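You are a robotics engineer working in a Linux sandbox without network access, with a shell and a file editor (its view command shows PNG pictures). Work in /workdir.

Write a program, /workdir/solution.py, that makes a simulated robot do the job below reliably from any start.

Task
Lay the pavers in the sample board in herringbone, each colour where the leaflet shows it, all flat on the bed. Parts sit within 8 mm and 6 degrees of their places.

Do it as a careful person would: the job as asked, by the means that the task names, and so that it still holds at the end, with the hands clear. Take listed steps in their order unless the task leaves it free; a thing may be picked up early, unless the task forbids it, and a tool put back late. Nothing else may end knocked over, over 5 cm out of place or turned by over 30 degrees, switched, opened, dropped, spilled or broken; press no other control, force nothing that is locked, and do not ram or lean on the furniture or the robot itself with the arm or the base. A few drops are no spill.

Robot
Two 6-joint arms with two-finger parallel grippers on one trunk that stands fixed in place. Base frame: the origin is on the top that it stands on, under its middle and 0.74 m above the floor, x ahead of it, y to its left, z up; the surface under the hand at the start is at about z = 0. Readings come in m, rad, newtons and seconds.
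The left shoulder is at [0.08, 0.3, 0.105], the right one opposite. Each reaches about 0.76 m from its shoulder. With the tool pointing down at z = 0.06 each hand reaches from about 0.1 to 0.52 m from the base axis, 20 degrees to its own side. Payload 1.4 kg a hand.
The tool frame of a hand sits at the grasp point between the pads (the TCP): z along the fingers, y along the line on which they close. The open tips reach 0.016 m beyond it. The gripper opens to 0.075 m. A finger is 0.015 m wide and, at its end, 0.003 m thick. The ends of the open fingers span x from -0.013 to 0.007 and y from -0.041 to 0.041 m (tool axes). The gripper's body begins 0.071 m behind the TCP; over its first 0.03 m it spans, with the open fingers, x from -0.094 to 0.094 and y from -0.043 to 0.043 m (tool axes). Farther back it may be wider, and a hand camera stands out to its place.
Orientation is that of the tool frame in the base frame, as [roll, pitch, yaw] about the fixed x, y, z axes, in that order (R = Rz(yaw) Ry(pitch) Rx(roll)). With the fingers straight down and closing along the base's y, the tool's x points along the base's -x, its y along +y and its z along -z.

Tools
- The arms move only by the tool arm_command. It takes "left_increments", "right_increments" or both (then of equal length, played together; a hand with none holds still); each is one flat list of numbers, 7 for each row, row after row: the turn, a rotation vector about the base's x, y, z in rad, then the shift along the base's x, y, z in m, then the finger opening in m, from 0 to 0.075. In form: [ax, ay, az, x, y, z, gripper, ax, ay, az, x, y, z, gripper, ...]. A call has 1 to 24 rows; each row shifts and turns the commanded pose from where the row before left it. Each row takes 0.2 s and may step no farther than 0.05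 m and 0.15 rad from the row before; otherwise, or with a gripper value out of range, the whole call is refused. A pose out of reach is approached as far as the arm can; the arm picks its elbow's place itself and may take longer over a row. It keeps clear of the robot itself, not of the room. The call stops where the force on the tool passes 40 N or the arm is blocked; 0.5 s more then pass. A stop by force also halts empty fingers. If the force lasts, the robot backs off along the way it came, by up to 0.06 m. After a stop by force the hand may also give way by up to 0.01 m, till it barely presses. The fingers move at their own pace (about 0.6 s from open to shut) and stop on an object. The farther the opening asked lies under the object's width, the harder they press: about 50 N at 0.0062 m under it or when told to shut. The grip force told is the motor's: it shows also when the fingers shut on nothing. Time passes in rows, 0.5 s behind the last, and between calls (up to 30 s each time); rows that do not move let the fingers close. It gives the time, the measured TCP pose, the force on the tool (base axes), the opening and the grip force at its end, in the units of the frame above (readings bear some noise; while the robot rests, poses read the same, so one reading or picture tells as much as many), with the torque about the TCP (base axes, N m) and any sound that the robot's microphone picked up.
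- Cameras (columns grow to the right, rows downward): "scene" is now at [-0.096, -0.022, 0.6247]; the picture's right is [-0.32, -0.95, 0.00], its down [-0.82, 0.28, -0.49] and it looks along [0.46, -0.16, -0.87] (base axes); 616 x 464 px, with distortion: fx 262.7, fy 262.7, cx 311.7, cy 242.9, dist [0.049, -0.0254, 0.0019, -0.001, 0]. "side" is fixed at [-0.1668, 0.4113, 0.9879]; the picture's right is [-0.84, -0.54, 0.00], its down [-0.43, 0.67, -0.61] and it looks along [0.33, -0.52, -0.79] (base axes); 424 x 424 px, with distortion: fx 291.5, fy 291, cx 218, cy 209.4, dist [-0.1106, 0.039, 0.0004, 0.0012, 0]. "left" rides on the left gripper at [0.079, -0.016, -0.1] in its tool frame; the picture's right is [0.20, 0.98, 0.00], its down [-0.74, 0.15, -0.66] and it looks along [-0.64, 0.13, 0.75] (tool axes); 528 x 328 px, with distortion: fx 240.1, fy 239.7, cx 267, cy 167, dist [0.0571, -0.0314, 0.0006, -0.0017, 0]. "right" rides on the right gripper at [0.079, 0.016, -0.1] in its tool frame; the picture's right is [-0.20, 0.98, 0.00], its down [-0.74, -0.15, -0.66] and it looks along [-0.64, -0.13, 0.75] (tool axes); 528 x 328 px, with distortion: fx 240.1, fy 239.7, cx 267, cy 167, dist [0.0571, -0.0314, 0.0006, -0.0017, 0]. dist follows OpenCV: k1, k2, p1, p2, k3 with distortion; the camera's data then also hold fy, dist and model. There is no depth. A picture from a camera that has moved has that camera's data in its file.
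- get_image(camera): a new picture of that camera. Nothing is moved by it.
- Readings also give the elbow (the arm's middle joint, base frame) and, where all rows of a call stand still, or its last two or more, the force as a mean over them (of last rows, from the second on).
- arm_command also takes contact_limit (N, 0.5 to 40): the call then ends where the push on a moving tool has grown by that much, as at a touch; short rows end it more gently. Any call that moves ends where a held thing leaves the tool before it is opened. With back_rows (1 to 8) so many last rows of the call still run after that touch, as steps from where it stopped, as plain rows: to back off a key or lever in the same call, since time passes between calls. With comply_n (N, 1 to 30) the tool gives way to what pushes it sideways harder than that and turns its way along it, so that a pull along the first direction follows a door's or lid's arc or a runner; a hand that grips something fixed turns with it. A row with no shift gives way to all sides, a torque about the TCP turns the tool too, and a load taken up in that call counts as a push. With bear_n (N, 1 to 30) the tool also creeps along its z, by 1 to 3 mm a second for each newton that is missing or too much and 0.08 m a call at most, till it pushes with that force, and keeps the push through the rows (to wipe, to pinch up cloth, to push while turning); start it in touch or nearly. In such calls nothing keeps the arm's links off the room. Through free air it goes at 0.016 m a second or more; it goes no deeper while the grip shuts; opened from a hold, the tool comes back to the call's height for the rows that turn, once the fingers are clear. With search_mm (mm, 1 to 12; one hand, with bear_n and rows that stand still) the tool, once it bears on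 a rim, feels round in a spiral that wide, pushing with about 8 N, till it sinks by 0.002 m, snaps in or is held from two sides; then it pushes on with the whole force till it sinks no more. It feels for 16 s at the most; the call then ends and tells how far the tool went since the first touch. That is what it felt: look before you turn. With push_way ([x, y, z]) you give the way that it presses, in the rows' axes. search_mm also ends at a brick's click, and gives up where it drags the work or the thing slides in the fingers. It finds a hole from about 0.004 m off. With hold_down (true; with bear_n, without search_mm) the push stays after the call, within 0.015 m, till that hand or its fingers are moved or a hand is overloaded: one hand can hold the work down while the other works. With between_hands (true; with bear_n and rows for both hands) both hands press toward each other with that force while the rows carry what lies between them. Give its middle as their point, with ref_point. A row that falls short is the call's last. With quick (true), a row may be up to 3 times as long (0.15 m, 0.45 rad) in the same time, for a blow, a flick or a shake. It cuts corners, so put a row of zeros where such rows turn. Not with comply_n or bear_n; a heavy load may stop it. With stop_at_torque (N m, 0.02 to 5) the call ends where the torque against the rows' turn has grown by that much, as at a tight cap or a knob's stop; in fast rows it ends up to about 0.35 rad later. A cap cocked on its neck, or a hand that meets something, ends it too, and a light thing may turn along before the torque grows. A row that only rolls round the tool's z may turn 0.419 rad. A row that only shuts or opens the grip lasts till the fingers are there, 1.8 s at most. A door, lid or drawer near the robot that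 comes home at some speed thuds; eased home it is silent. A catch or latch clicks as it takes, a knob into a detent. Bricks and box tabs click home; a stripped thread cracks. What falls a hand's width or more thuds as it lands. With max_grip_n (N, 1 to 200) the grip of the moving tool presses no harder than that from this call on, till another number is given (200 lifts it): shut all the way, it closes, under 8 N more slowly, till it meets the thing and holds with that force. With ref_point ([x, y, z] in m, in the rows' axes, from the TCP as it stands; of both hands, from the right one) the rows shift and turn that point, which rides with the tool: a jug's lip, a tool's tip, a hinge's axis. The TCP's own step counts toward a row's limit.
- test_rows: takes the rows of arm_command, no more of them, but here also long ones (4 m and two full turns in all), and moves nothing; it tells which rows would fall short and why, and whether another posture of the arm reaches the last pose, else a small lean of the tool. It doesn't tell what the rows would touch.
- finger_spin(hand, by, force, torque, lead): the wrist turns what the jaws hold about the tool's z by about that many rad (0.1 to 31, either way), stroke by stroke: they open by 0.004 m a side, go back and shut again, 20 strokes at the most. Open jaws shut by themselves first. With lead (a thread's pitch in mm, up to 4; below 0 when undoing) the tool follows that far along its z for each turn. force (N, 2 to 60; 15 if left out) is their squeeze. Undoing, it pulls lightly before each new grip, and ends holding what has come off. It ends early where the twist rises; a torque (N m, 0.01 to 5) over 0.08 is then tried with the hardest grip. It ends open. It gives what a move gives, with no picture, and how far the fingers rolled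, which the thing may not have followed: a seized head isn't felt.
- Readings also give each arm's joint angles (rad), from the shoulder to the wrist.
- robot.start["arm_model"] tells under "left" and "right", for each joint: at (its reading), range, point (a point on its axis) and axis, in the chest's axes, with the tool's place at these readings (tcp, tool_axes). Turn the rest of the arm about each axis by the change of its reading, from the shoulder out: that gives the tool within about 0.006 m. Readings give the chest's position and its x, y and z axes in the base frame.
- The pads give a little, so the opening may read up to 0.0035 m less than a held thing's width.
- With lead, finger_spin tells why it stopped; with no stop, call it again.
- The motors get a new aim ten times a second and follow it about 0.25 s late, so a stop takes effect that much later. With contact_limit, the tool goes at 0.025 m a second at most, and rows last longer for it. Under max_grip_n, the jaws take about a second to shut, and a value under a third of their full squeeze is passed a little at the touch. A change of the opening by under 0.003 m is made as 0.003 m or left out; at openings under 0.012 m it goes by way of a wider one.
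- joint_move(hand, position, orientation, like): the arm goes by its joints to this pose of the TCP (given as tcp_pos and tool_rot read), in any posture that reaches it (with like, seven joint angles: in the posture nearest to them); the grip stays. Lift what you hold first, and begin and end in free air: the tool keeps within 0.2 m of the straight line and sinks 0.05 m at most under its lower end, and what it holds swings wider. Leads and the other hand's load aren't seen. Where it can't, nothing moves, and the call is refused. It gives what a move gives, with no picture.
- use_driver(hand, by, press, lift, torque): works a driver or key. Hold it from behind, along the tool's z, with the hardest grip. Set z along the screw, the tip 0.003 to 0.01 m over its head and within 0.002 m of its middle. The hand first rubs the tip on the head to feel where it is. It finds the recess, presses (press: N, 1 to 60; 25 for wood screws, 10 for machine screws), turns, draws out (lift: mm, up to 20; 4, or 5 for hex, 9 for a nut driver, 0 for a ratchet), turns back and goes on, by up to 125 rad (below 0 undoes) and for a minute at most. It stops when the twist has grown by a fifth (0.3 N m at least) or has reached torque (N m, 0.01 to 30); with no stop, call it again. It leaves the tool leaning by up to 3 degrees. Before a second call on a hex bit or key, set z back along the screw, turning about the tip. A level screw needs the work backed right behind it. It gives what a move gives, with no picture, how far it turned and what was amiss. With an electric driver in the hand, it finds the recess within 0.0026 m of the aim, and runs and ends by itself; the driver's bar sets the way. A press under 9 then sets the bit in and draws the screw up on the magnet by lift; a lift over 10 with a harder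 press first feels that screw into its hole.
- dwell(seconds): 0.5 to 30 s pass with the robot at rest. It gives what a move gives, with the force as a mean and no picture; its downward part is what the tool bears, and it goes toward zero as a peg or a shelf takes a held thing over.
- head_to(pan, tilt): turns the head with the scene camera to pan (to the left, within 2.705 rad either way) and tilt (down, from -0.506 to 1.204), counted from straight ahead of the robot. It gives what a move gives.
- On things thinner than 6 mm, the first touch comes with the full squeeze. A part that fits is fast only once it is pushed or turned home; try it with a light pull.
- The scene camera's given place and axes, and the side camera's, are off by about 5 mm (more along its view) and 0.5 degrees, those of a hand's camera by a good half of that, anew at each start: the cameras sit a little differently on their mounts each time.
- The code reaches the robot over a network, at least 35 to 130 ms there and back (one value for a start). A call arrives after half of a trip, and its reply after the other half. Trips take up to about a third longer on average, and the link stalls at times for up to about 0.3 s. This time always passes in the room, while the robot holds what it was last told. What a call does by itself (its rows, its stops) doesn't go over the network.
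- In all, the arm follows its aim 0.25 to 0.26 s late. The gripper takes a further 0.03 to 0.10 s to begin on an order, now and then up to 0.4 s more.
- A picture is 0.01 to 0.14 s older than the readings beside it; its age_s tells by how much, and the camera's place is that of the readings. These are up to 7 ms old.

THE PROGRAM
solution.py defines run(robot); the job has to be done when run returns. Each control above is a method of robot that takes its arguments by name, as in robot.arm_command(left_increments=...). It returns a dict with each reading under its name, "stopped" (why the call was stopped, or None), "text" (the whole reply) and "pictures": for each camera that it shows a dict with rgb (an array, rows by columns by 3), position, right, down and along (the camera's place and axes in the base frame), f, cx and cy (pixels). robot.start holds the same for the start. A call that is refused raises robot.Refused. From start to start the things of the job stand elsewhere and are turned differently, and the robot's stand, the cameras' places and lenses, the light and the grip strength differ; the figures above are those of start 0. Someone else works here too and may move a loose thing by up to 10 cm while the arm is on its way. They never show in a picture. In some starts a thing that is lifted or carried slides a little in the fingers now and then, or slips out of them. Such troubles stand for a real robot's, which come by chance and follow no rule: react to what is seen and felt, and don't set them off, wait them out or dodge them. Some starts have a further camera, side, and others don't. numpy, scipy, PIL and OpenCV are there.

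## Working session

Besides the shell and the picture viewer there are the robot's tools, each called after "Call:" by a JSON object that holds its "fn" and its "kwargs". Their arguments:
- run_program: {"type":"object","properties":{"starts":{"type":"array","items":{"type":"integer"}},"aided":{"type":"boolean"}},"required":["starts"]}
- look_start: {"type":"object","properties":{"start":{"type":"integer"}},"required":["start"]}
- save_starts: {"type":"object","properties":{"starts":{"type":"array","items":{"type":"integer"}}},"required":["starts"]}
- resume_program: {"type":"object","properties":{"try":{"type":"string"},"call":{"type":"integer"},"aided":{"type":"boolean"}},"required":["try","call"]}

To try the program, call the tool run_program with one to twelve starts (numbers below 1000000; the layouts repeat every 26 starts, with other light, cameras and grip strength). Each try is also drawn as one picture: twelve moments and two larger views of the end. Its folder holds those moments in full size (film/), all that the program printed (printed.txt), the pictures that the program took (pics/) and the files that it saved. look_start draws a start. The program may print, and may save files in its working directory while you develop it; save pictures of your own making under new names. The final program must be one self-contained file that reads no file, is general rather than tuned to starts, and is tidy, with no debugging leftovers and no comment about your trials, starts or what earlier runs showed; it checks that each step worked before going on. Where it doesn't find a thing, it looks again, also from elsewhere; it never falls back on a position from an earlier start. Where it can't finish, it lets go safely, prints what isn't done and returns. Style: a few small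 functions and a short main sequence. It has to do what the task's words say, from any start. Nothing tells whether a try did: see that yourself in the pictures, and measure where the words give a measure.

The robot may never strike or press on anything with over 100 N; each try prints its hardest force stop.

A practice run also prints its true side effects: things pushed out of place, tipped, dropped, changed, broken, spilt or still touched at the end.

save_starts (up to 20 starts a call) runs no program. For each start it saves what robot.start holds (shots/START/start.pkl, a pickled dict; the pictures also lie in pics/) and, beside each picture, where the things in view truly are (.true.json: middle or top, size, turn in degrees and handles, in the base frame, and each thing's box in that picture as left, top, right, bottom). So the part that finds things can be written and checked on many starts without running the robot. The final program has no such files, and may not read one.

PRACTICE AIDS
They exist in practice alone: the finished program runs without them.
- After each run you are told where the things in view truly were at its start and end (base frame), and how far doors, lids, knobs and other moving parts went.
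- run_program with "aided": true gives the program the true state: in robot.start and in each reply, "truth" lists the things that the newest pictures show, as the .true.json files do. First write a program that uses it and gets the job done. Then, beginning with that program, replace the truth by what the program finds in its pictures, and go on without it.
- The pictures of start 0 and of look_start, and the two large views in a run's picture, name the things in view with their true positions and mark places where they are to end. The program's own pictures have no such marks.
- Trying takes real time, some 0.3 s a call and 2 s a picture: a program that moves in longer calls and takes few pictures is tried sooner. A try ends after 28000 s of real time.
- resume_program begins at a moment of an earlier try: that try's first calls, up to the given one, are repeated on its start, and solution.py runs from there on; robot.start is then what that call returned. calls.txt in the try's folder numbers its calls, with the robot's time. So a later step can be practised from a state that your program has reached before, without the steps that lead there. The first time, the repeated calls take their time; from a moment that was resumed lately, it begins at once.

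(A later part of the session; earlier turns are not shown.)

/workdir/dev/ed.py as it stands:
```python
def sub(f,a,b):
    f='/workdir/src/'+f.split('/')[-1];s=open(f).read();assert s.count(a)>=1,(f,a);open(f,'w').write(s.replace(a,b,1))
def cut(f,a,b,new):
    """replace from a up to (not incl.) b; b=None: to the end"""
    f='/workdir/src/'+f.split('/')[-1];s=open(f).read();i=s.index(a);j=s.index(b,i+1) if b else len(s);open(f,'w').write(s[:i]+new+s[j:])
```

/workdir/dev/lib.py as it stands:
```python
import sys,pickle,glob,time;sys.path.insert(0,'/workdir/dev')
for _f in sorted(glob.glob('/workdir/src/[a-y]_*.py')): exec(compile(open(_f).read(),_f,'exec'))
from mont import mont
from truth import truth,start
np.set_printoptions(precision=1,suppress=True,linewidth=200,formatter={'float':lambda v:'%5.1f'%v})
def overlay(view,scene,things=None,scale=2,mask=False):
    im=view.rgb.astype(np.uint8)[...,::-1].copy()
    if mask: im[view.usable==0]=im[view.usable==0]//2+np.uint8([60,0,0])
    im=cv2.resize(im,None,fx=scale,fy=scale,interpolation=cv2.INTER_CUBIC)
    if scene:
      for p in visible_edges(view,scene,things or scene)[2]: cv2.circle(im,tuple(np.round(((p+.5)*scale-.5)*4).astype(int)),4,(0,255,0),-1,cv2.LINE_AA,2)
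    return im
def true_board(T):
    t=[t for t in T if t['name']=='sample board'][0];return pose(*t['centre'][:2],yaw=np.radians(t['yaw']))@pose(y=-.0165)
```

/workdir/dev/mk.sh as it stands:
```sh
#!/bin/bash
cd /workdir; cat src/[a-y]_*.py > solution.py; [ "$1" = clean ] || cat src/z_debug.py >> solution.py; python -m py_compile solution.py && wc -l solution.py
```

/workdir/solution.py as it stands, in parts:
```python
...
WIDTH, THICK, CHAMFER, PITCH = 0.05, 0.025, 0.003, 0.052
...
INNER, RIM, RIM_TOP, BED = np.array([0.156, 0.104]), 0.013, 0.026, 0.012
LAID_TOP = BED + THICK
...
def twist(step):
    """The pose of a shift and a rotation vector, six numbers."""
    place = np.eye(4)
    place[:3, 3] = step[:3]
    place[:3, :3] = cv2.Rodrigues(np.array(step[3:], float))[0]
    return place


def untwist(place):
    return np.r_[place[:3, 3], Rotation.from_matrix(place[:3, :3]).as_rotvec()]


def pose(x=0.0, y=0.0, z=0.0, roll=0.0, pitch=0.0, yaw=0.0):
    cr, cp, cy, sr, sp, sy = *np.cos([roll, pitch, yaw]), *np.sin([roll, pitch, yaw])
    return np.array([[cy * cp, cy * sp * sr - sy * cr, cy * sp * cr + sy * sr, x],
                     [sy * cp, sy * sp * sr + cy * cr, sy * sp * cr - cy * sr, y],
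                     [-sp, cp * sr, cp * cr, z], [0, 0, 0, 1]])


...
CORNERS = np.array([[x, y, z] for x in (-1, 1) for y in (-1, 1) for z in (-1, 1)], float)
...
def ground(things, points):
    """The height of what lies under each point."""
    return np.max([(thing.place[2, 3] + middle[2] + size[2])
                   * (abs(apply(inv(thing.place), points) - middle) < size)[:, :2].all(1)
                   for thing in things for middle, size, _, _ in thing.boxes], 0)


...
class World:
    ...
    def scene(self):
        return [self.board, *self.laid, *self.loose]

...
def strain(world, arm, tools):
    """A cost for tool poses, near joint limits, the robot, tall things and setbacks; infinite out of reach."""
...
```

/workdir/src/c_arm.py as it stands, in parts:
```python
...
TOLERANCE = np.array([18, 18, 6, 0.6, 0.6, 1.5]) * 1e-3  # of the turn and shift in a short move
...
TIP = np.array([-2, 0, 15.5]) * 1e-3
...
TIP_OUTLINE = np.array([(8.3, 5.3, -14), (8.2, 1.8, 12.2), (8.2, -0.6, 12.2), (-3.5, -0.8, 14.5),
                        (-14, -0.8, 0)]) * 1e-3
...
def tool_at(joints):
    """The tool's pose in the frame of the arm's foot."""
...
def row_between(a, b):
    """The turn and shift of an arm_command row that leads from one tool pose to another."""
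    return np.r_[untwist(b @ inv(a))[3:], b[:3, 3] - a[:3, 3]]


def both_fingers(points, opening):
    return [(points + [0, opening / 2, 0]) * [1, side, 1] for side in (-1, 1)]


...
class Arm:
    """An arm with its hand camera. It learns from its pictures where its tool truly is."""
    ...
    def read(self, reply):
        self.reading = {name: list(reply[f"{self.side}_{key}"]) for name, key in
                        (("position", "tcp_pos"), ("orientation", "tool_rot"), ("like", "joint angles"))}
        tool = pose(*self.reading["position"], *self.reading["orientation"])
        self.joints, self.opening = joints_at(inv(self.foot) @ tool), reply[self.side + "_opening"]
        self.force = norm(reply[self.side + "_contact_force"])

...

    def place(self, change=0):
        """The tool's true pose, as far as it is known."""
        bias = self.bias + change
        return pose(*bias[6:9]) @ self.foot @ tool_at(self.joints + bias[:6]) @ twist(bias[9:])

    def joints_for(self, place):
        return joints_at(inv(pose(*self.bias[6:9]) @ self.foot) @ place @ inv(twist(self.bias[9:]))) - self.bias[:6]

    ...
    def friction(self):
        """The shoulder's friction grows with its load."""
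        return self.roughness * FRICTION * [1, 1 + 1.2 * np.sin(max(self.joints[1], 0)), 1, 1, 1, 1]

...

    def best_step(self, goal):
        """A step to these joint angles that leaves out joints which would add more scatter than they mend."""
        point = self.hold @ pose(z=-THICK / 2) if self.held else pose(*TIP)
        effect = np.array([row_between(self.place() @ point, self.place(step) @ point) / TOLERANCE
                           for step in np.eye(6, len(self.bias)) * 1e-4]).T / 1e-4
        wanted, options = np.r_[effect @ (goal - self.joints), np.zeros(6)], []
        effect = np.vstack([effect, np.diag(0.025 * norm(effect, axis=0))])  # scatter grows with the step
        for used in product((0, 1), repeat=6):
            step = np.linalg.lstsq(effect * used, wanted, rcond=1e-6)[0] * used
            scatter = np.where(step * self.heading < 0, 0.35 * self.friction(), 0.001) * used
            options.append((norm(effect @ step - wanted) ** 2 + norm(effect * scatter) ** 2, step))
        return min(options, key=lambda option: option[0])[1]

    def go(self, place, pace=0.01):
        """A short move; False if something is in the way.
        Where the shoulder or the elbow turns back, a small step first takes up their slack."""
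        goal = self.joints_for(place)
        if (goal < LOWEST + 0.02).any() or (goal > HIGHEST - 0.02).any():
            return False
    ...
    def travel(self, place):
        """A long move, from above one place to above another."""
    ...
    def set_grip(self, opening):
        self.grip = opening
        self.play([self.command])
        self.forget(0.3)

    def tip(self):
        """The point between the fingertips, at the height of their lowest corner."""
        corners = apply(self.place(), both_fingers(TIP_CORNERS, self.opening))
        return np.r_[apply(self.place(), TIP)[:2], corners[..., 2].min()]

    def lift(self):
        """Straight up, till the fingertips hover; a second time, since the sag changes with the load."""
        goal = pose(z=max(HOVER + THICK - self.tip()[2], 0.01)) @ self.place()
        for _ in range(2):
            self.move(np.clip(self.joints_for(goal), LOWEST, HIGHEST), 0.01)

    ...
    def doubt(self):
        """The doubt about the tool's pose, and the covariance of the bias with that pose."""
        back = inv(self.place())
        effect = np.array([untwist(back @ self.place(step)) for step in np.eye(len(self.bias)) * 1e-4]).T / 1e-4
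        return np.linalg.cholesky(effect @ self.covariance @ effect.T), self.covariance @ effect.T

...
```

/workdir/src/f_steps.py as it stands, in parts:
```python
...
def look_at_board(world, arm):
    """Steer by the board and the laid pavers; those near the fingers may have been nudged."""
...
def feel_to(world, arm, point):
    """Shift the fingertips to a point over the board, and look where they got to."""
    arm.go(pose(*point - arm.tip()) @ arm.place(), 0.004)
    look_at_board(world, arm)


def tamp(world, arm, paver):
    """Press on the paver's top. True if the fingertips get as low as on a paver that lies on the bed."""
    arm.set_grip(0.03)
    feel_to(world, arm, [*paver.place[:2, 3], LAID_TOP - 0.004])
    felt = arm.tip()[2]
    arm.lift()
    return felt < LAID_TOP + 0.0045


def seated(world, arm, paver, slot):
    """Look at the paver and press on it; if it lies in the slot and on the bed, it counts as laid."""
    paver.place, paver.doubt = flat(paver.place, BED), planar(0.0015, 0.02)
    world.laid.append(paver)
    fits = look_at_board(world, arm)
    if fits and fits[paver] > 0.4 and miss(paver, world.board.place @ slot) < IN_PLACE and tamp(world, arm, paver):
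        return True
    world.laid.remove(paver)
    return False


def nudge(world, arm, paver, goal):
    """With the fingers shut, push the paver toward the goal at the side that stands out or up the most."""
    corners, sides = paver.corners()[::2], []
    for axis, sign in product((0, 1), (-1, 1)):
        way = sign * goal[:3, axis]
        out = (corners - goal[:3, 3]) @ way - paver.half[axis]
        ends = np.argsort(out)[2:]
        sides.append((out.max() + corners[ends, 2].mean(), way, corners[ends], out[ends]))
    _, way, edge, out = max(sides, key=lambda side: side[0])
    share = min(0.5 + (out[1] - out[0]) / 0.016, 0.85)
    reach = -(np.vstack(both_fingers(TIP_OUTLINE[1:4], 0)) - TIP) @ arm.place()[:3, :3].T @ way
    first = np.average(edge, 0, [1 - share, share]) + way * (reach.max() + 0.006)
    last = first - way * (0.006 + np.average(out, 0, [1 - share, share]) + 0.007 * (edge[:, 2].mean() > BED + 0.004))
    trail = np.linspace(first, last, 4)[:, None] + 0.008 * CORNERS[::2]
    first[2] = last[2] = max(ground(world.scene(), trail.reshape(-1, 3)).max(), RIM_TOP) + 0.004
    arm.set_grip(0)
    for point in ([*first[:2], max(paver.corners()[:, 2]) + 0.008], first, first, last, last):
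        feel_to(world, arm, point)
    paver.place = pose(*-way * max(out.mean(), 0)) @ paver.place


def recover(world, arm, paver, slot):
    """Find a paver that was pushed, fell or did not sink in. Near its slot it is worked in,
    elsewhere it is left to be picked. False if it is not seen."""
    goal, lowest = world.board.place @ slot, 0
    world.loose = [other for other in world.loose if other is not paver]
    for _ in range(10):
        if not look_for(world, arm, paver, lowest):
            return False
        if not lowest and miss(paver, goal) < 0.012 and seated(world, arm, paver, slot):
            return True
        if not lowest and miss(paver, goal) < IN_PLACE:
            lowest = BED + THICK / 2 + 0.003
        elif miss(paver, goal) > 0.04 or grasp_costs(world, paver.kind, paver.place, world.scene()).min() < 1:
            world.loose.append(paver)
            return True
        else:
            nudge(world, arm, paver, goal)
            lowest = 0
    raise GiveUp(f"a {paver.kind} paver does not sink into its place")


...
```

```bash
cd /workdir && cat > /tmp/e.py <<'E'
exec(open('dev/ed.py').read())
cut('c_arm.py','    def best_step','    def go(','''    def best_step(self, goal):
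        """A step to these joint angles that leaves out joints which would add more scatter than they mend."""
        point, best = self.hold @ pose(z=-THICK / 2) if self.held else pose(*TIP), goal - self.joints
        aim = self.place(best) @ point
        for _ in range(3):
            error, *nearby = [row_between(aim, self.place(best + change) @ point) / TOLERANCE
                              for change in 1e-4 * np.eye(7, 6, -1)]
            effect, options = (nearby - error).T / 1e-4, []
            wanted = np.r_[effect @ best - error, np.zeros(6)]
            effect = np.vstack([effect, np.diag(0.025 * norm(effect, axis=0))])  # scatter grows with the step
            for used in product((0, 1), repeat=6):
                step = np.linalg.lstsq(effect * used, wanted, rcond=1e-6)[0] * used
                scatter = np.where(step * self.heading < 0, 0.35 * self.friction(), 0.001) * used
                options.append((norm(effect @ step - wanted) ** 2 + norm(effect * scatter) ** 2, step))
            best = min(options, key=lambda option: option[0])[1]
        return best

''')
sub('c_arm.py','''    def place(self, change=0):
        """The tool's true pose, as far as it is known."""
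        bias = self.bias + change
        return pose(*bias[6:9]) @ self.foot @ tool_at(self.joints + bias[:6]) @ twist(bias[9:])
''','''    def place(self, step=0, change=0):
        """The tool's true pose as far as it is known, after a step of the joints or a change of the bias."""
        bias = self.bias + change
        return pose(*bias[6:9]) @ self.foot @ tool_at(self.joints + step + bias[:6]) @ twist(bias[9:])
''')
sub('c_arm.py','''[untwist(back @ self.place(step)) for step in np.eye(len(self.bias)) * 1e-4]''','''[untwist(back @ self.place(0, change)) for change in np.eye(len(self.bias)) * 1e-4]''')
cut('f_steps.py','def tamp','def seated','''def tamp(world, arm, paver):
    """Press on the paver's top. True if the fingertips get as low as on a paver that lies on the bed."""
    arm.set_grip(0.03)
    for _ in range(2):
        feel_to(world, arm, [*paver.place[:2, 3], LAID_TOP - 0.004])
        low = arm.tip()[2] < LAID_TOP + 0.0045
        if low:
            break
    arm.lift()
    return low


''')
cut('f_steps.py','def nudge','def recover','''def stand_over(world, arm, point):
    """Bring the shut fingers above a point in the board, as upright as they can work there."""
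    arm.set_grip(0)
    tools = np.array([pose(*point[:2], RIM_TOP, *tilt) @ pose(*-arm.tip()) @ arm.place()
                      for tilt in product((-0.25, 0, 0.25), repeat=2)])
    arm.travel(tools[(strain(world, arm, tools) + 10 * tools[:, 2, 2]).argmin()])
    look_at_board(world, arm)


def nudge(world, arm, paver, goal):
    """Push the paver toward the goal at the side that stands out or up the most."""
    corners, sides = paver.corners()[::2], []
    for axis, sign in product((0, 1), (-1, 1)):
        way = sign * goal[:3, axis]
        out = (corners - goal[:3, 3]) @ way - paver.half[axis]
        ends = np.argsort(out)[2:]
        sides.append((out.max() + corners[ends, 2].mean(), way, corners[ends], out[ends]))
    _, way, edge, out = max(sides, key=lambda side: side[0])
    share = min(0.5 + (out[1] - out[0]) / 0.016, 0.85)
    spot, excess = (np.average(ends, 0, [1 - share, share]) for ends in (edge, out))
    stand_over(world, arm, spot + 0.01 * way)
    reach = -(np.vstack(both_fingers(TIP_OUTLINE[1:4], 0)) - TIP) @ arm.place()[:3, :3].T @ way
    first = spot + way * (reach.max() + 0.006)
    last = first - way * (0.006 + excess + 0.007 * (edge[:, 2].mean() > BED + 0.004))
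    trail = np.linspace(first, last, 4)[:, None] + 0.008 * CORNERS[::2]
    first[2] = last[2] = max(ground(world.scene(), trail.reshape(-1, 3)).max(), RIM_TOP) + 0.004
    for point in ([*first[:2], max(paver.corners()[:, 2]) + 0.008], first, first, last, last):
        feel_to(world, arm, point)
    paver.place = pose(*-way * max(out.mean(), 0)) @ paver.place


''')
E
python /tmp/e.py && dev/mk.sh && grep -n "\.place([a-z0-9]" src/*.py; python - <<'E'
import pickle,time
exec(open('solution.py').read().split('# ================= development harness')[0])
L=pickle.load(open('runs/021_start12/log.pkl','rb'))
class Rb: start=L[0][2]
a=Arm(Rb,'left')
np.set_printoptions(precision=1,suppress=True)
for q,d in (([-.7,1.0,.45,1.3,0,0],[0,0,-.04,0,0,0]),([-.7,1.0,.8,1.3,0,0],[0,0,-.003,0,0.06,0]),([-.7,.6,1.3,1.3,0,0],[0,0,-.003,0,0.06,0]),([-.7,.6,1.3,1.3,0,0],[0.003,0.002,-.03,0,0.0,0])):
    a.joints=np.array(q);a.heading=np.array([1,1,1,1,1,1.])
    P=pose(*d[:3])@a.place()@pose(*TIP)@pose(0,0,0,*d[3:])@pose(*-TIP);g=a.joints_for(P);t=time.time();s=a.best_step(g)
    print((g-a.joints)*1e3,s*1e3,row_between(P@pose(*TIP),a.place(s)@pose(*TIP))*1e3,time.time()-t)
E
```

```text
1470 solution.py
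src/c_arm.py:181:        aim = self.place(best) @ point
src/c_arm.py:183:            error, *nearby = [row_between(aim, self.place(best + change) @ point) / TOLERANCE
src/c_arm.py:281:        effect = np.array([untwist(back @ self.place(0, change)) for change in np.eye(len(self.bias)) * 1e-4]).T / 1e-4
[   0.   -95.7  343.3 -247.7   -0.    -0. ] [   0.     0.   154.2 -111.9    0.     0. ] [27.2 32.3 -0.   0.1 -0.1  0.5] 0.009693622589111328
[   0.   132.8 -233.4  160.6   -0.     0. ] [   0.    63.7 -103.6   72.7    0.     0. ] [-17.5 -20.8  -0.   -0.1   0.1  -0.2] 0.009964942932128906
[ -0.   69.3 -85.2  75.9  -0.    0. ] [  0.   58.6 -69.6  61.8   0.    0. ] [-5.9 -7.  -0.  -0.   0.  -0.1] 0.00886678695678711
[   8.3   22.4   84.3 -106.7    0.5   -8.3] [  8.5  33.2  68.4 -91.6   0.   -8.5] [ 6.   8.   0.   0.  -0.   0.2] 0.008848905563354492
```

```bash
cd /workdir && sed -i 's/np.diag(0.025 \* norm(effect/np.diag(0.02 * norm(effect/' src/c_arm.py && dev/mk.sh
```

```text
1470 solution.py
```

Call:
{"fn": "run_program", "kwargs": {"starts": [17,3,4,8,9,14,15,16,18,22,10,13], "aided": true}}

```text
start 17: the program ran to its end; ended at 1210 s after 893 calls; force stops 0; side effects: none; picture: runs/022_start17/film.png
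truly, at the start (base frame, m): sample board middle [0.381, 0.088, 0.013], turned -86.0 degrees; clay paver middle [0.179, 0.358, 0.013], turned -166.0 degrees; clay paver middle [0.392, -0.277, 0.013], turned 87.0 degrees; clay paver middle [0.235, 0.456, 0.013], turned -177.0 degrees; clay paver middle [0.431, -0.139, 0.013], turned -1.0 degrees; clay paver middle [0.557, 0.439, 0.013], turned -71.0 degrees; clay paver middle [0.124, 0.017, 0.013], turned 39.0 degrees; clay paver middle [0.333, 0.362, 0.013], turned 167.0 degrees; clay paver middle [0.492, -0.397, 0.013], turned -172.0 degrees; clay paver middle [0.48, 0.327, 0.013], turned 2.0 degrees; clay paver middle [0.551, -0.285, 0.013], turned 35.0 degrees; half paver middle [0.367, 0.447, 0.013], turned -164.0 degrees; half paver middle [0.187, -0.192, 0.013], turned -178.0 degrees; half paver middle [0.453, 0.48, 0.013], turned 158.0 degrees; half paver middle [0.301, -0.184, 0.013], turned -97.0 degrees; leaflet middle [0.671, 0.036, 0.133], turned -85.0 degrees
truly, at the end (base frame, m): sample board middle [0.381, 0.088, 0.013], turned -86.0 degrees; clay paver middle [0.295, -0.02, 0.025], turned -85.0 degrees; clay paver middle [0.391, 0.09, 0.025], turned -86.0 degrees; clay paver middle [0.447, 0.046, 0.025], turned 94.0 degrees; clay paver middle [0.337, 0.14, 0.025], turned -87.0 degrees; clay paver middle [0.28, 0.186, 0.025], turned 94.0 degrees; clay paver middle [0.315, 0.059, 0.025], turned 4.0 degrees; clay paver middle [0.359, 0.217, 0.025], turned -176.0 degrees; clay paver middle [0.426, -0.039, 0.025], turned -176.0 degrees; clay paver middle [0.412, 0.17, 0.025], turned 4.0 degrees; clay paver middle [0.372, 0.011, 0.025], turned 5.0 degrees; half paver middle [0.435, 0.223, 0.025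], turned 94.0 degrees; half paver middle [0.35, -0.042, 0.025], turned 93.0 degrees; half paver middle [0.44, 0.122, 0.025], turned 3.0 degrees; half paver middle [0.286, 0.107, 0.025], turned 4.0 degrees
cpu 106; 24:survey 13 + 0; 222:STOP  the held thing left the tool; the commanded pose is now the; 227:recover True; 247:slid [ -3.9  -0.9]; 419:STOP  the held thing left the tool; the commanded pose is now the; 424:recover True; 517:push; 540:recover True; 570:slid [ -3.5  -0.2]; 602:slid [ -7.2  -1.1]; 803:survey 0 + 13; 808:search 1; 828:slid [ -5.0  -1.9]; 860:slid [ -8.6  -1.4]; 876:slid [  5.7   5.2]

start 3: the program ran to its end; ended at 1113 s after 831 calls; force stops 0; side effects: none; picture: runs/022_start3/film.png
truly, at the start (base frame, m): sample board middle [0.377, 0.016, 0.013], turned 179.0 degrees; clay paver middle [0.263, 0.256, 0.013], turned 164.0 degrees; clay paver middle [0.338, -0.261, 0.013], turned 106.0 degrees; clay paver middle [0.307, 0.512, 0.013], turned 59.0 degrees; clay paver middle [0.457, -0.222, 0.013], turned 24.0 degrees; clay paver middle [0.596, 0.304, 0.013], turned -151.0 degrees; clay paver middle [0.196, -0.426, 0.013], turned 180.0 degrees; clay paver middle [0.253, 0.372, 0.013], turned -15.0 degrees; clay paver middle [0.345, -0.469, 0.013], turned -134.0 degrees; clay paver middle [0.442, 0.297, 0.013], turned 32.0 degrees; clay paver middle [0.589, -0.341, 0.013], turned -179.0 degrees; half paver middle [0.076, 0.114, 0.013], turned 123.0 degrees; half paver middle [0.219, -0.339, 0.013], turned 39.0 degrees; half paver middle [0.433, 0.471, 0.013], turned 73.0 degrees; half paver middle [0.525, -0.43, 0.013], turned 151.0 degrees; leaflet middle [0.689, 0.01, 0.133], turned -88.0 degrees
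truly, at the end (base frame, m): sample board middle [0.377, 0.016, 0.013], turned 179.0 degrees; clay paver middle [0.48, 0.107, 0.025], turned 179.0 degrees; clay paver middle [0.328, -0.046, 0.025], turned -1.0 degrees; clay paver middle [0.432, 0.054, 0.025], turned -3.0 degrees; clay paver middle [0.377, 0.006, 0.025], turned -2.0 degrees; clay paver middle [0.277, 0.11, 0.025], turned 179.0 degrees; clay paver middle [0.3, 0.033, 0.025], turned -90.0 degrees; clay paver middle [0.508, 0.03, 0.025], turned 89.0 degrees; clay paver middle [0.455, -0.023, 0.025], turned -92.0 degrees; clay paver middle [0.246, -0.015, 0.025], turned -91.0 degrees; clay paver middle [0.353, 0.084, 0.025], turned -91.0 degrees; half paver middle [0.404, 0.109, 0.025], turned 89.0 degrees; half paver middle [0.249, 0.061, 0.025], turned 89.0 degrees; half paver middle [0.403, -0.047, 0.025], turned -1.0 degrees; half paver middle [0.505, -0.047, 0.025], turned 180.0 degrees
cpu 96; 24:survey 14 + 0; 403:slid [ -4.1  -2.2]; 461:pick failed; 466:recover True; 485:slid [ -5.1  -1.0]; 542:slid [ -6.4  -2.8]; 569:push; 596:recover True; 760:push; 781:recover True

start 4: the program ran to its end; ended at 1117 s after 853 calls; force stops 0; side effects: none; picture: runs/022_start4/film.png
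truly, at the start (base frame, m): sample board middle [0.402, 0.18, 0.013], turned 91.0 degrees; clay paver middle [0.26, 0.469, 0.013], turned 9.0 degrees; clay paver middle [0.572, -0.277, 0.013], turned 179.0 degrees; clay paver middle [0.34, 0.652, 0.013], turned -31.0 degrees; clay paver middle [0.405, -0.044, 0.013], turned 1.0 degrees; clay paver middle [0.212, 0.629, 0.013], turned 81.0 degrees; clay paver middle [0.166, 0.186, 0.013], turned 173.0 degrees; clay paver middle [0.437, 0.523, 0.013], turned 17.0 degrees; clay paver middle [0.328, -0.226, 0.013], turned 14.0 degrees; clay paver middle [0.444, 0.429, 0.013], turned -5.0 degrees; clay paver middle [0.549, -0.166, 0.013], turned -12.0 degrees; half paver middle [0.212, 0.349, 0.013], turned 37.0 degrees; half paver middle [0.058, 0.133, 0.013], turned -138.0 degrees; half paver middle [0.552, 0.513, 0.013], turned -13.0 degrees; half paver middle [0.099, 0.03, 0.013], turned -174.0 degrees; leaflet middle [0.672, 0.142, 0.133], turned -95.0 degrees
truly, at the end (base frame, m): sample board middle [0.402, 0.18, 0.013], turned 91.0 degrees; clay paver middle [0.339, 0.229, 0.025], turned 92.0 degrees; clay paver middle [0.493, 0.284, 0.025], turned -89.0 degrees; clay paver middle [0.499, 0.08, 0.025], turned -89.0 degrees; clay paver middle [0.445, 0.128, 0.025], turned -90.0 degrees; clay paver middle [0.391, 0.18, 0.025], turned -89.0 degrees; clay paver middle [0.362, 0.309, 0.025], turned -178.0 degrees; clay paver middle [0.42, 0.052, 0.025], turned 0.0 degrees; clay paver middle [0.414, 0.257, 0.025], turned 2.0 degrees; clay paver middle [0.368, 0.103, 0.025], turned 1.0 degrees; clay paver middle [0.467, 0.207, 0.025], turned 1.0 degrees; half paver middle [0.342, 0.05, 0.025], turned 1.0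 degrees; half paver middle [0.496, 0.156, 0.025], turned 91.0 degrees; half paver middle [0.439, 0.309, 0.025], turned 90.0 degrees; half paver middle [0.342, 0.153, 0.025], turned -89.0 degrees
cpu 86; 24:survey 14 + 0; 637:pick failed; 642:recover True; 690:push; 710:recover True

start 8: the program ran to its end; ended at 1192 s after 923 calls; force stops 0; side effects: none; picture: runs/022_start8/film.png
truly, at the start (base frame, m): sample board middle [0.395, -0.192, 0.013], turned -92.0 degrees; clay paver middle [0.208, 0.238, 0.013], turned 45.0 degrees; clay paver middle [0.156, -0.494, 0.013], turned 33.0 degrees; clay paver middle [0.312, 0.048, 0.013], turned 9.0 degrees; clay paver middle [0.474, -0.433, 0.013], turned -3.0 degrees; clay paver middle [0.604, 0.133, 0.013], turned 141.0 degrees; clay paver middle [0.291, -0.488, 0.013], turned 14.0 degrees; clay paver middle [0.338, 0.139, 0.013], turned 1.0 degrees; clay paver middle [0.14, -0.657, 0.013], turned -61.0 degrees; clay paver middle [0.473, 0.072, 0.013], turned 8.0 degrees; clay paver middle [0.56, -0.558, 0.013], turned 50.0 degrees; half paver middle [0.106, 0.022, 0.013], turned 20.0 degrees; half paver middle [0.214, -0.386, 0.013], turned -6.0 degrees; half paver middle [0.346, 0.273, 0.013], turned -120.0 degrees; half paver middle [0.348, -0.669, 0.013], turned -157.0 degrees; leaflet middle [0.659, -0.242, 0.133], turned -88.0 degrees
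truly, at the end (base frame, m): sample board middle [0.395, -0.192, 0.013], turned -92.0 degrees; clay paver middle [0.305, -0.086, 0.025], turned -92.0 degrees; clay paver middle [0.455, -0.244, 0.025], turned -92.0 degrees; clay paver middle [0.406, -0.192, 0.025], turned 87.0 degrees; clay paver middle [0.355, -0.136, 0.025], turned 88.0 degrees; clay paver middle [0.298, -0.29, 0.025], turned 88.0 degrees; clay paver middle [0.434, -0.116, 0.025], turned -2.0 degrees; clay paver middle [0.428, -0.322, 0.025], turned -2.0 degrees; clay paver middle [0.383, -0.061, 0.025], turned -2.0 degrees; clay paver middle [0.379, -0.267, 0.025], turned -2.0 degrees; clay paver middle [0.326, -0.214, 0.025], turned 178.0 degrees; half paver middle [0.303, -0.163, 0.025], turned 88.0 degrees; half paver middle [0.461, -0.065, 0.025], turned 86.0 degrees; half paver middle [0.351, -0.316, 0.025], turned 176.0 degrees; half paver middle [0.458, -0.168, 0.025], turned 89.0 degrees
cpu 108; 24:survey 14 + 0; 329:pick failed; 334:recover True; 369:slid [ -4.0  -1.5]; 572:push; 602:recover True; 735:STOP  the held thing left the tool; the commanded pose is now the; 735:heard thud; 740:recover True; 804:push; 827:recover True

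start 9: the program ran to its end; ended at 1341 s after 979 calls; force stops 0; side effects: none; picture: runs/022_start9/film.png
truly, at the start (base frame, m): sample board middle [0.33, -0.156, 0.013], turned -88.0 degrees; clay paver middle [0.126, -0.015, 0.013], turned -110.0 degrees; clay paver middle [0.095, -0.486, 0.013], turned 100.0 degrees; clay paver middle [0.269, 0.229, 0.013], turned -143.0 degrees; clay paver middle [0.431, -0.467, 0.013], turned 2.0 degrees; clay paver middle [0.591, 0.096, 0.013], turned 70.0 degrees; clay paver middle [0.3, -0.414, 0.013], turned -115.0 degrees; clay paver middle [0.236, 0.102, 0.013], turned 0.0 degrees; clay paver middle [0.221, -0.623, 0.013], turned -43.0 degrees; clay paver middle [0.417, 0.274, 0.013], turned -150.0 degrees; clay paver middle [0.577, -0.57, 0.013], turned 77.0 degrees; half paver middle [0.136, 0.116, 0.013], turned 18.0 degrees; half paver middle [0.068, -0.155, 0.013], turned 102.0 degrees; half paver middle [0.356, 0.119, 0.013], turned -26.0 degrees; half paver middle [0.342, -0.651, 0.013], turned 22.0 degrees; leaflet middle [0.608, -0.252, 0.133], turned -93.0 degrees
truly, at the end (base frame, m): sample board middle [0.33, -0.156, 0.013], turned -88.0 degrees; clay paver middle [0.394, -0.201, 0.025], turned 92.0 degrees; clay paver middle [0.341, -0.153, 0.025], turned 93.0 degrees; clay paver middle [0.287, -0.103, 0.025], turned 91.0 degrees; clay paver middle [0.232, -0.056, 0.025], turned 93.0 degrees; clay paver middle [0.24, -0.263, 0.025], turned -88.0 degrees; clay paver middle [0.369, -0.282, 0.025], turned -178.0 degrees; clay paver middle [0.307, -0.026, 0.025], turned 2.0 degrees; clay paver middle [0.362, -0.075, 0.025], turned 1.0 degrees; clay paver middle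 [0.318, -0.234, 0.025], turned 2.0 degrees; clay paver middle [0.263, -0.184, 0.025], turned 2.0 degrees; half paver middle [0.384, -0.025, 0.025], turned -89.0 degrees; half paver middle [0.292, -0.285, 0.025], turned -88.0 degrees; half paver middle [0.236, -0.133, 0.025], turned -178.0 degrees; half paver middle [0.391, -0.125, 0.025], turned 92.0 degrees
cpu 135; 24:survey 14 + 0; 261:pick failed; 266:recover True; 288:slid [ -9.4  -0.1]; 547:pick failed; 552:recover True; 629:push; 657:recover True; 761:push; 785:recover True; 786:left hand  row 3 (row 3: the arm would meet the other arm; short b; 805:STOP  the held thing left the tool; the commanded pose is now the; 810:recover True; 862:push; 888:recover True

start 14: the program ran to its end; ended at 1132 s after 831 calls; force stops 0; side effects: none; picture: runs/022_start14/film.png
truly, at the start (base frame, m): sample board middle [0.388, 0.086, 0.013], turned -96.0 degrees; clay paver middle [0.496, 0.475, 0.013], turned -102.0 degrees; clay paver middle [0.371, -0.213, 0.013], turned 177.0 degrees; clay paver middle [0.305, 0.628, 0.013], turned -142.0 degrees; clay paver middle [0.463, -0.14, 0.013], turned 3.0 degrees; clay paver middle [0.124, 0.456, 0.013], turned -178.0 degrees; clay paver middle [0.328, -0.14, 0.013], turned -3.0 degrees; clay paver middle [0.247, 0.387, 0.013], turned 49.0 degrees; clay paver middle [0.313, -0.352, 0.013], turned -51.0 degrees; clay paver middle [0.484, 0.36, 0.013], turned -14.0 degrees; clay paver middle [0.57, -0.264, 0.013], turned 130.0 degrees; half paver middle [0.143, 0.154, 0.013], turned -2.0 degrees; half paver middle [0.113, -0.094, 0.013], turned 141.0 degrees; half paver middle [0.544, 0.595, 0.013], turned -48.0 degrees; half paver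 middle [0.487, -0.418, 0.013], turned -45.0 degrees; leaflet middle [0.679, 0.099, 0.133], turned -93.0 degrees
truly, at the end (base frame, m): sample board middle [0.388, 0.086, 0.013], turned -96.0 degrees; clay paver middle [0.445, 0.03, 0.025], turned 85.0 degrees; clay paver middle [0.305, 0.199, 0.025], turned 84.0 degrees; clay paver middle [0.399, 0.084, 0.025], turned 84.0 degrees; clay paver middle [0.284, -0.006, 0.025], turned 85.0 degrees; clay paver middle [0.352, 0.144, 0.025], turned 85.0 degrees; clay paver middle [0.41, -0.045, 0.025], turned -5.0 degrees; clay paver middle [0.383, 0.218, 0.025], turned -6.0 degrees; clay paver middle [0.364, 0.011, 0.025], turned -5.0 degrees; clay paver middle [0.43, 0.159, 0.025], turned -6.0 degrees; clay paver middle [0.317, 0.068, 0.025], turned 175.0 degrees; half paver middle [0.452, 0.106, 0.025], turned 84.0 degrees; half paver middle [0.463, 0.209, 0.025], turned 85.0 degrees; half paver middle [0.335, -0.037, 0.025], turned 175.0 degrees; half paver middle [0.297, 0.12, 0.025], turned -5.0 degrees
cpu 88; 24:survey 14 + 0; 91:slid [ -6.4  -0.5]; 154:slid [ -6.9  -2.4]; 268:left hand  row 1 (row 1: the arm can't take that pose from this po; 505:slid [ -6.2  -2.0]; 523:insert False; 556:push; 585:recover True; 702:push; 724:recover True

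start 15: the program ran to its end; ended at 1125 s after 825 calls; force stops 0; side effects: none; picture: runs/022_start15/film.png
truly, at the start (base frame, m): sample board middle [0.375, 0.015, 0.013], turned -87.0 degrees; clay paver middle [0.319, 0.29, 0.013], turned 47.0 degrees; clay paver middle [0.299, -0.289, 0.013], turned 13.0 degrees; clay paver middle [0.183, 0.425, 0.013], turned 24.0 degrees; clay paver middle [0.143, -0.042, 0.013], turned -104.0 degrees; clay paver middle [0.554, 0.351, 0.013], turned 170.0 degrees; clay paver middle [0.387, -0.466, 0.013], turned 35.0 degrees; clay paver middle [0.393, 0.51, 0.013], turned 125.0 degrees; clay paver middle [0.172, -0.263, 0.013], turned 137.0 degrees; clay paver middle [0.444, 0.258, 0.013], turned -1.0 degrees; clay paver middle [0.433, -0.295, 0.013], turned 41.0 degrees; half paver middle [0.152, 0.217, 0.013], turned 8.0 degrees; half paver middle [0.17, -0.408, 0.013], turned 29.0 degrees; half paver middle [0.385, 0.398, 0.013], turned 122.0 degrees; half paver middle [0.57, -0.358, 0.013], turned 175.0 degrees; leaflet middle [0.646, 0.053, 0.133], turned -85.0 degrees
truly, at the end (base frame, m): sample board middle [0.375, 0.015, 0.013], turned -87.0 degrees; clay paver middle [0.385, 0.017, 0.025], turned -88.0 degrees; clay paver middle [0.333, 0.066, 0.025], turned 92.0 degrees; clay paver middle [0.286, -0.092, 0.025], turned 93.0 degrees; clay paver middle [0.439, -0.029, 0.025], turned -87.0 degrees; clay paver middle [0.278, 0.115, 0.025], turned 93.0 degrees; clay paver middle [0.363, -0.064, 0.025], turned 4.0 degrees; clay paver middle [0.408, 0.096, 0.025], turned 3.0 degrees; clay paver middle [0.309, -0.014, 0.025], turned -178.0 degrees; clay paver middle [0.356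, 0.144, 0.025], turned 3.0 degrees; clay paver middle [0.415, -0.112, 0.025], turned 2.0 degrees; half paver middle [0.281, 0.037, 0.025], turned -177.0 degrees; half paver middle [0.436, 0.047, 0.025], turned -87.0 degrees; half paver middle [0.432, 0.148, 0.025], turned 3.0 degrees; half paver middle [0.338, -0.116, 0.025], turned -177.0 degrees
cpu 75; 24:survey 14 + 0; 30:pick failed; 35:recover True

start 16: the program ran to its end; ended at 1038 s after 808 calls; force stops 0; side effects: none; picture: runs/022_start16/film.png
truly, at the start (base frame, m): sample board middle [0.342, 0.209, 0.013], turned -92.0 degrees; clay paver middle [0.332, 0.463, 0.013], turned -108.0 degrees; clay paver middle [0.127, 0.074, 0.013], turned 47.0 degrees; clay paver middle [0.126, 0.494, 0.013], turned -169.0 degrees; clay paver middle [0.29, -0.292, 0.013], turned -63.0 degrees; clay paver middle [0.384, 0.612, 0.013], turned 93.0 degrees; clay paver middle [0.169, -0.117, 0.013], turned 90.0 degrees; clay paver middle [0.256, 0.662, 0.013], turned -152.0 degrees; clay paver middle [0.416, -0.222, 0.013], turned -98.0 degrees; clay paver middle [0.464, 0.505, 0.013], turned 3.0 degrees; clay paver middle [0.531, -0.148, 0.013], turned 45.0 degrees; half paver middle [0.138, 0.177, 0.013], turned 90.0 degrees; half paver middle [0.393, -0.084, 0.013], turned -161.0 degrees; half paver middle [0.484, 0.658, 0.013], turned 77.0 degrees; half paver middle [0.532, -0.262, 0.013], turned -19.0 degrees
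truly, at the end (base frame, m): sample board middle [0.342, 0.209, 0.013], turned -92.0 degrees; clay paver middle [0.353, 0.209, 0.025], turned 89.0 degrees; clay paver middle [0.252, 0.315, 0.025], turned -92.0 degrees; clay paver middle [0.403, 0.157, 0.025], turned 88.0 degrees; clay paver middle [0.245, 0.11, 0.025], turned 88.0 degrees; clay paver middle [0.301, 0.265, 0.025], turned -92.0 degrees; clay paver middle [0.378, 0.285, 0.025], turned 179.0 degrees; clay paver middle [0.329, 0.34, 0.025], turned 178.0 degrees; clay paver middle [0.325, 0.132, 0.025], turned 178.0 degrees; clay paver middle [0.375, 0.078, 0.025], turned -2.0 degrees; clay paver middle [0.273, 0.185, 0.025], turned 179.0 degrees; half paver middle [0.404, 0.234, 0.025], turned -1.0 degrees; half paver middle [0.405, 0.336, 0.025], turned -92.0 degrees; half paver middle [0.295, 0.083, 0.025], turned -1.0 degrees; half paver middle [0.249, 0.238, 0.025], turned -1.0 degrees
cpu 76; 24:survey 14 + 0; 676:push; 699:recover True

start 18: the program ran to its end; ended at 1217 s after 924 calls; force stops 0; side effects: none; picture: runs/022_start18/film.png
truly, at the start (base frame, m): sample board middle [0.307, 0.134, 0.013], turned -88.0 degrees; clay paver middle [0.52, 0.521, 0.013], turned 26.0 degrees; clay paver middle [0.176, -0.178, 0.013], turned 171.0 degrees; clay paver middle [0.074, 0.489, 0.013], turned -157.0 degrees; clay paver middle [0.427, -0.091, 0.013], turned -7.0 degrees; clay paver middle [0.144, 0.617, 0.013], turned 168.0 degrees; clay paver middle [0.24, -0.095, 0.013], turned 1.0 degrees; clay paver middle [0.256, 0.451, 0.013], turned 81.0 degrees; clay paver middle [0.323, -0.272, 0.013], turned 163.0 degrees; clay paver middle [0.365, 0.378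, 0.013], turned -32.0 degrees; clay paver middle [0.434, -0.174, 0.013], turned -11.0 degrees; half paver middle [0.03, 0.106, 0.013], turned -44.0 degrees; half paver middle [0.112, -0.055, 0.013], turned -13.0 degrees; half paver middle [0.393, 0.471, 0.013], turned -99.0 degrees; half paver middle [0.608, -0.244, 0.013], turned -177.0 degrees; leaflet middle [0.634, 0.159, 0.133], turned -88.0 degrees
truly, at the end (base frame, m): sample board middle [0.307, 0.134, 0.013], turned -88.0 degrees; clay paver middle [0.263, 0.187, 0.025], turned -89.0 degrees; clay paver middle [0.218, 0.028, 0.025], turned -88.0 degrees; clay paver middle [0.317, 0.138, 0.025], turned 92.0 degrees; clay paver middle [0.211, 0.234, 0.025], turned -89.0 degrees; clay paver middle [0.371, 0.089, 0.025], turned -89.0 degrees; clay paver middle [0.288, 0.264, 0.025], turned 2.0 degrees; clay paver middle [0.341, 0.215, 0.025], turned 2.0 degrees; clay paver middle [0.242, 0.105, 0.025], turned -178.0 degrees; clay paver middle [0.346, 0.006, 0.025], turned 2.0 degrees; clay paver middle [0.294, 0.056, 0.025], turned 2.0 degrees; half paver middle [0.213, 0.158, 0.025], turned 91.0 degrees; half paver middle [0.368, 0.165, 0.025], turned 92.0 degrees; half paver middle [0.365, 0.266, 0.025], turned -178.0 degrees; half paver middle [0.269, 0.005, 0.025], turned 92.0 degrees
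cpu 130; 24:survey 14 + 0; 471:STOP  the held thing left the tool; the commanded pose is now the; 480:recover False; 503:survey 6 + 8; 545:pick failed; 550:recover True; 628:STOP  the held thing left the tool; the commanded pose is now the; 633:recover True; 787:push; 810:recover True

start 22: the program ran to its end; ended at 1034 s after 778 calls; force stops 0; side effects: none; picture: runs/022_start22/film.png
truly, at the start (base frame, m): sample board middle [0.383, 0.113, 0.013], turned -91.0 degrees; clay paver middle [0.306, 0.384, 0.013], turned 25.0 degrees; clay paver middle [0.26, -0.19, 0.013], turned -86.0 degrees; clay paver middle [0.18, 0.561, 0.013], turned 173.0 degrees; clay paver middle [0.599, -0.233, 0.013], turned 53.0 degrees; clay paver middle [0.573, 0.444, 0.013], turned 19.0 degrees; clay paver middle [0.157, 0.015, 0.013], turned 85.0 degrees; clay paver middle [0.382, 0.571, 0.013], turned -21.0 degrees; clay paver middle [0.277, -0.294, 0.013], turned -7.0 degrees; clay paver middle [0.441, 0.368, 0.013], turned -16.0 degrees; clay paver middle [0.445, -0.232, 0.013], turned 5.0 degrees; half paver middle [0.135, 0.152, 0.013], turned 19.0 degrees; half paver middle [0.187, -0.167, 0.013], turned 4.0 degrees; half paver middle [0.197, 0.451, 0.013], turned 129.0 degrees; half paver middle [0.442, -0.338, 0.013], turned 144.0 degrees; leaflet middle [0.676, 0.172, 0.133], turned -93.0 degrees
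truly, at the end (base frame, m): sample board middle [0.383, 0.113, 0.013], turned -91.0 degrees; clay paver middle [0.394, 0.117, 0.025], turned -91.0 degrees; clay paver middle [0.344, 0.167, 0.025], turned 90.0 degrees; clay paver middle [0.444, 0.065, 0.025], turned 89.0 degrees; clay paver middle [0.288, 0.01, 0.025], turned 89.0 degrees; clay paver middle [0.291, 0.218, 0.025], turned -91.0 degrees; clay paver middle [0.42, 0.192, 0.025], turned 179.0 degrees; clay paver middle [0.366, 0.036, 0.025], turned 0.0 degrees; clay paver middle [0.314, 0.088, 0.025], turned -1.0 degrees; clay paver middle [0.372, 0.243, 0.025], turned -1.0 degrees; clay paver middle [0.415, -0.017, 0.025], turned 0.0 degrees; half paver middle [0.339, -0.015, 0.025], turned -90.0 degrees; half paver middle [0.445, 0.141, 0.025], turned -1.0 degrees; half paver middle [0.448, 0.242, 0.025], turned -91.0 degrees; half paver middle [0.291, 0.139, 0.025], turned 179.0 degrees
cpu 87; 24:survey 14 + 0; 440:push; 463:recover True; 706:push; 727:recover True

start 10: the program ran to its end; ended at 1501 s after 1078 calls; force stops 0; side effects: none; picture: runs/022_start10/film.png
truly, at the start (base frame, m): sample board middle [0.363, 0.219, 0.013], turned -90.0 degrees; clay paver middle [0.358, 0.451, 0.013], turned -2.0 degrees; clay paver middle [0.358, -0.241, 0.013], turned 174.0 degrees; clay paver middle [0.366, 0.72, 0.013], turned -94.0 degrees; clay paver middle [0.318, -0.052, 0.013], turned -4.0 degrees; clay paver middle [0.674, 0.492, 0.013], turned -47.0 degrees; clay paver middle [0.12, 0.166, 0.013], turned -132.0 degrees; clay paver middle [0.333, 0.558, 0.013], turned 5.0 degrees; clay paver middle [0.195, -0.22, 0.013], turned -175.0 degrees; clay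 paver middle [0.155, 0.6, 0.013], turned -8.0 degrees; clay paver middle [0.519, -0.094, 0.013], turned -61.0 degrees; half paver middle [0.518, 0.484, 0.013], turned -118.0 degrees; half paver middle [0.173, -0.02, 0.013], turned 33.0 degrees; half paver middle [0.467, 0.625, 0.013], turned 89.0 degrees; half paver middle [0.598, -0.235, 0.013], turned 19.0 degrees
truly, at the end (base frame, m): sample board middle [0.363, 0.219, 0.013], turned -90.0 degrees; clay paver middle [0.425, 0.17, 0.025], turned -90.0 degrees; clay paver middle [0.373, 0.221, 0.025], turned 89.0 degrees; clay paver middle [0.268, 0.322, 0.025], turned 90.0 degrees; clay paver middle [0.321, 0.273, 0.025], turned 89.0 degrees; clay paver middle [0.269, 0.116, 0.025], turned -90.0 degrees; clay paver middle [0.295, 0.192, 0.025], turned 0.0 degrees; clay paver middle [0.349, 0.348, 0.025], turned -1.0 degrees; clay paver middle [0.397, 0.089, 0.025], turned 0.0 degrees; clay paver middle [0.398, 0.297, 0.025], turned 180.0 degrees; clay paver middle [0.349, 0.142, 0.025], turned -180.0 degrees; half paver middle [0.424, 0.247, 0.025], turned 89.0 degrees; half paver middle [0.425, 0.349, 0.025], turned -90.0 degrees; half paver middle [0.321, 0.091, 0.025], turned -1.0 degrees; half paver middle [0.27, 0.245, 0.025], turned 90.0 degrees
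cpu 195; 24:survey 14 + 0; 269:pick failed; 274:recover True; 407:pick failed; 412:recover True; 485:pick failed; 490:recover True; 537:push; 561:recover True; 608:push; 632:recover True; 728:push; 749:recover True; 805:push; 827:recover True; 904:push; 931:recover True; 973:push; 996:recover True; 998:push; 1019:recover True

start 13: the program ran to its end; ended at 1146 s after 882 calls; force stops 0; side effects: none; picture: runs/022_start13/film.png
truly, at the start (base frame, m): sample board middle [0.364, 0.3, 0.013], turned -90.0 degrees; clay paver middle [0.305, 0.793, 0.013], turned 170.0 degrees; clay paver middle [0.145, 0.106, 0.013], turned 57.0 degrees; clay paver middle [0.324, 0.706, 0.013], turned 13.0 degrees; clay paver middle [0.498, 0.065, 0.013], turned 145.0 degrees; clay paver middle [0.643, 0.592, 0.013], turned 123.0 degrees; clay paver middle [0.307, 0.045, 0.013], turned 5.0 degrees; clay paver middle [0.322, 0.589, 0.013], turned -135.0 degrees; clay paver middle [0.418, -0.205, 0.013], turned 164.0 degrees; clay paver middle [0.519, 0.541, 0.013], turned 165.0 degrees; clay paver middle [0.463, -0.025, 0.013], turned 0.0 degrees; half paver middle [0.119, 0.44, 0.013], turned 23.0 degrees; half paver middle [0.138, -0.064, 0.013], turned -142.0 degrees; half paver middle [0.084, 0.631, 0.013], turned 147.0 degrees; half paver middle [0.335, -0.104, 0.013], turned 9.0 degrees; leaflet middle [0.682, 0.259, 0.133], turned -92.0 degrees
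truly, at the end (base frame, m): sample board middle [0.364, 0.3, 0.013], turned -90.0 degrees; clay paver middle [0.272, 0.402, 0.025], turned 89.0 degrees; clay paver middle [0.426, 0.25, 0.025], turned 90.0 degrees; clay paver middle [0.325, 0.353, 0.025], turned 90.0 degrees; clay paver middle [0.375, 0.3, 0.025], turned 90.0 degrees; clay paver middle [0.272, 0.196, 0.025], turned -90.0 degrees; clay paver middle [0.349, 0.43, 0.025], turned 0.0 degrees; clay paver middle [0.401, 0.377, 0.025], turned -180.0 degrees; clay paver middle [0.4, 0.171, 0.025], turned 180.0 degrees; clay paver middle [0.35, 0.222, 0.025], turned 180.0 degrees; clay paver middle [0.295, 0.272, 0.025], turned 0.0 degrees; half paver middle [0.323, 0.172, 0.025], turned -90.0 degrees; half paver middle [0.426, 0.327, 0.025], turned -89.0 degrees; half paver middle [0.426, 0.427, 0.025], turned -178.0 degrees; half paver middle [0.271, 0.326, 0.025], turned 90.0 degrees
cpu 128; 24:survey 14 + 0; 311:pick failed; 316:recover True; 415:slid [ -5.2   0.9]; 440:push; 460:recover True; 479:slid [ -6.1  -4.8]; 597:pick failed; 602:recover True; 606:push; 625:recover True; 782:push; 809:recover True; 811:push; 834:recover True
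```

```bash
cd /workdir && cp -r src dev/src_022; cat dev/score.py; ls runs/022_start13 | grep -v "^ov"; cat dev/x5.py; tail -3 runs/022_start13/calls.txt | cut -c1-200
```

```text
"""score.py <run folder> '<truly at the end text>' is awkward; instead read film truth if present"""
align.pkl
calls.txt
clear0024.png
film
film.png
log.pkl
pics
printed.txt
solution.py
trace.txt
exec(open('dev/lib.py').read())
# estimated against true offsets of the laid pavers from their nominal places, at the last look
for d in sys.argv[1:]:
    L=pickle.load(open(d+'/log.pkl','rb'));A=[a for a in pickle.load(open(d+'/align.pkl','rb')) if a['cam'] is not None and a['scene'][0][2] is not None]
    a=A[-1];T=[]
    for n in range(len(L)-1,a['n']-60,-1):
        for t in L[n][2].get('truth',[]):
            if not any(norm(np.subtract(t['centre'],o['centre']))<.02 and t['name']==o['name'] for o in T): T.append(t)
    B=true_board(T);o1=[];o2=[]
    for i,s in enumerate([s for s in a['scene'][1:] if s[2] is not None]):
        M=inv(a['scene'][0][3])@s[3];nom=slot_of((*PATTERN[i][:3],0,0))[:2,3]
        t=min([t for t in T if 'paver' in t['name']],key=lambda t:norm(np.subtract(t['centre'],(B@M)[:3,3])))
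        N=inv(B)@pose(*t['centre'],yaw=np.radians(t['yaw']));f=lambda M:'%3.0f%3.0f%3.0f'%(*((M[:2,3]-nom)*1e3),(np.degrees(np.arctan2(M[1,0],M[0,0]))+45)%90-45)
        o1.append(f(M));o2.append(f(N))
    print(d[-7:],'est ','|'.join(o1));print(d[-7:],'true','|'.join(o2))
880 1139.6 s arm_command
881 1141.2 s arm_command
882 1146.1 s arm_command
```

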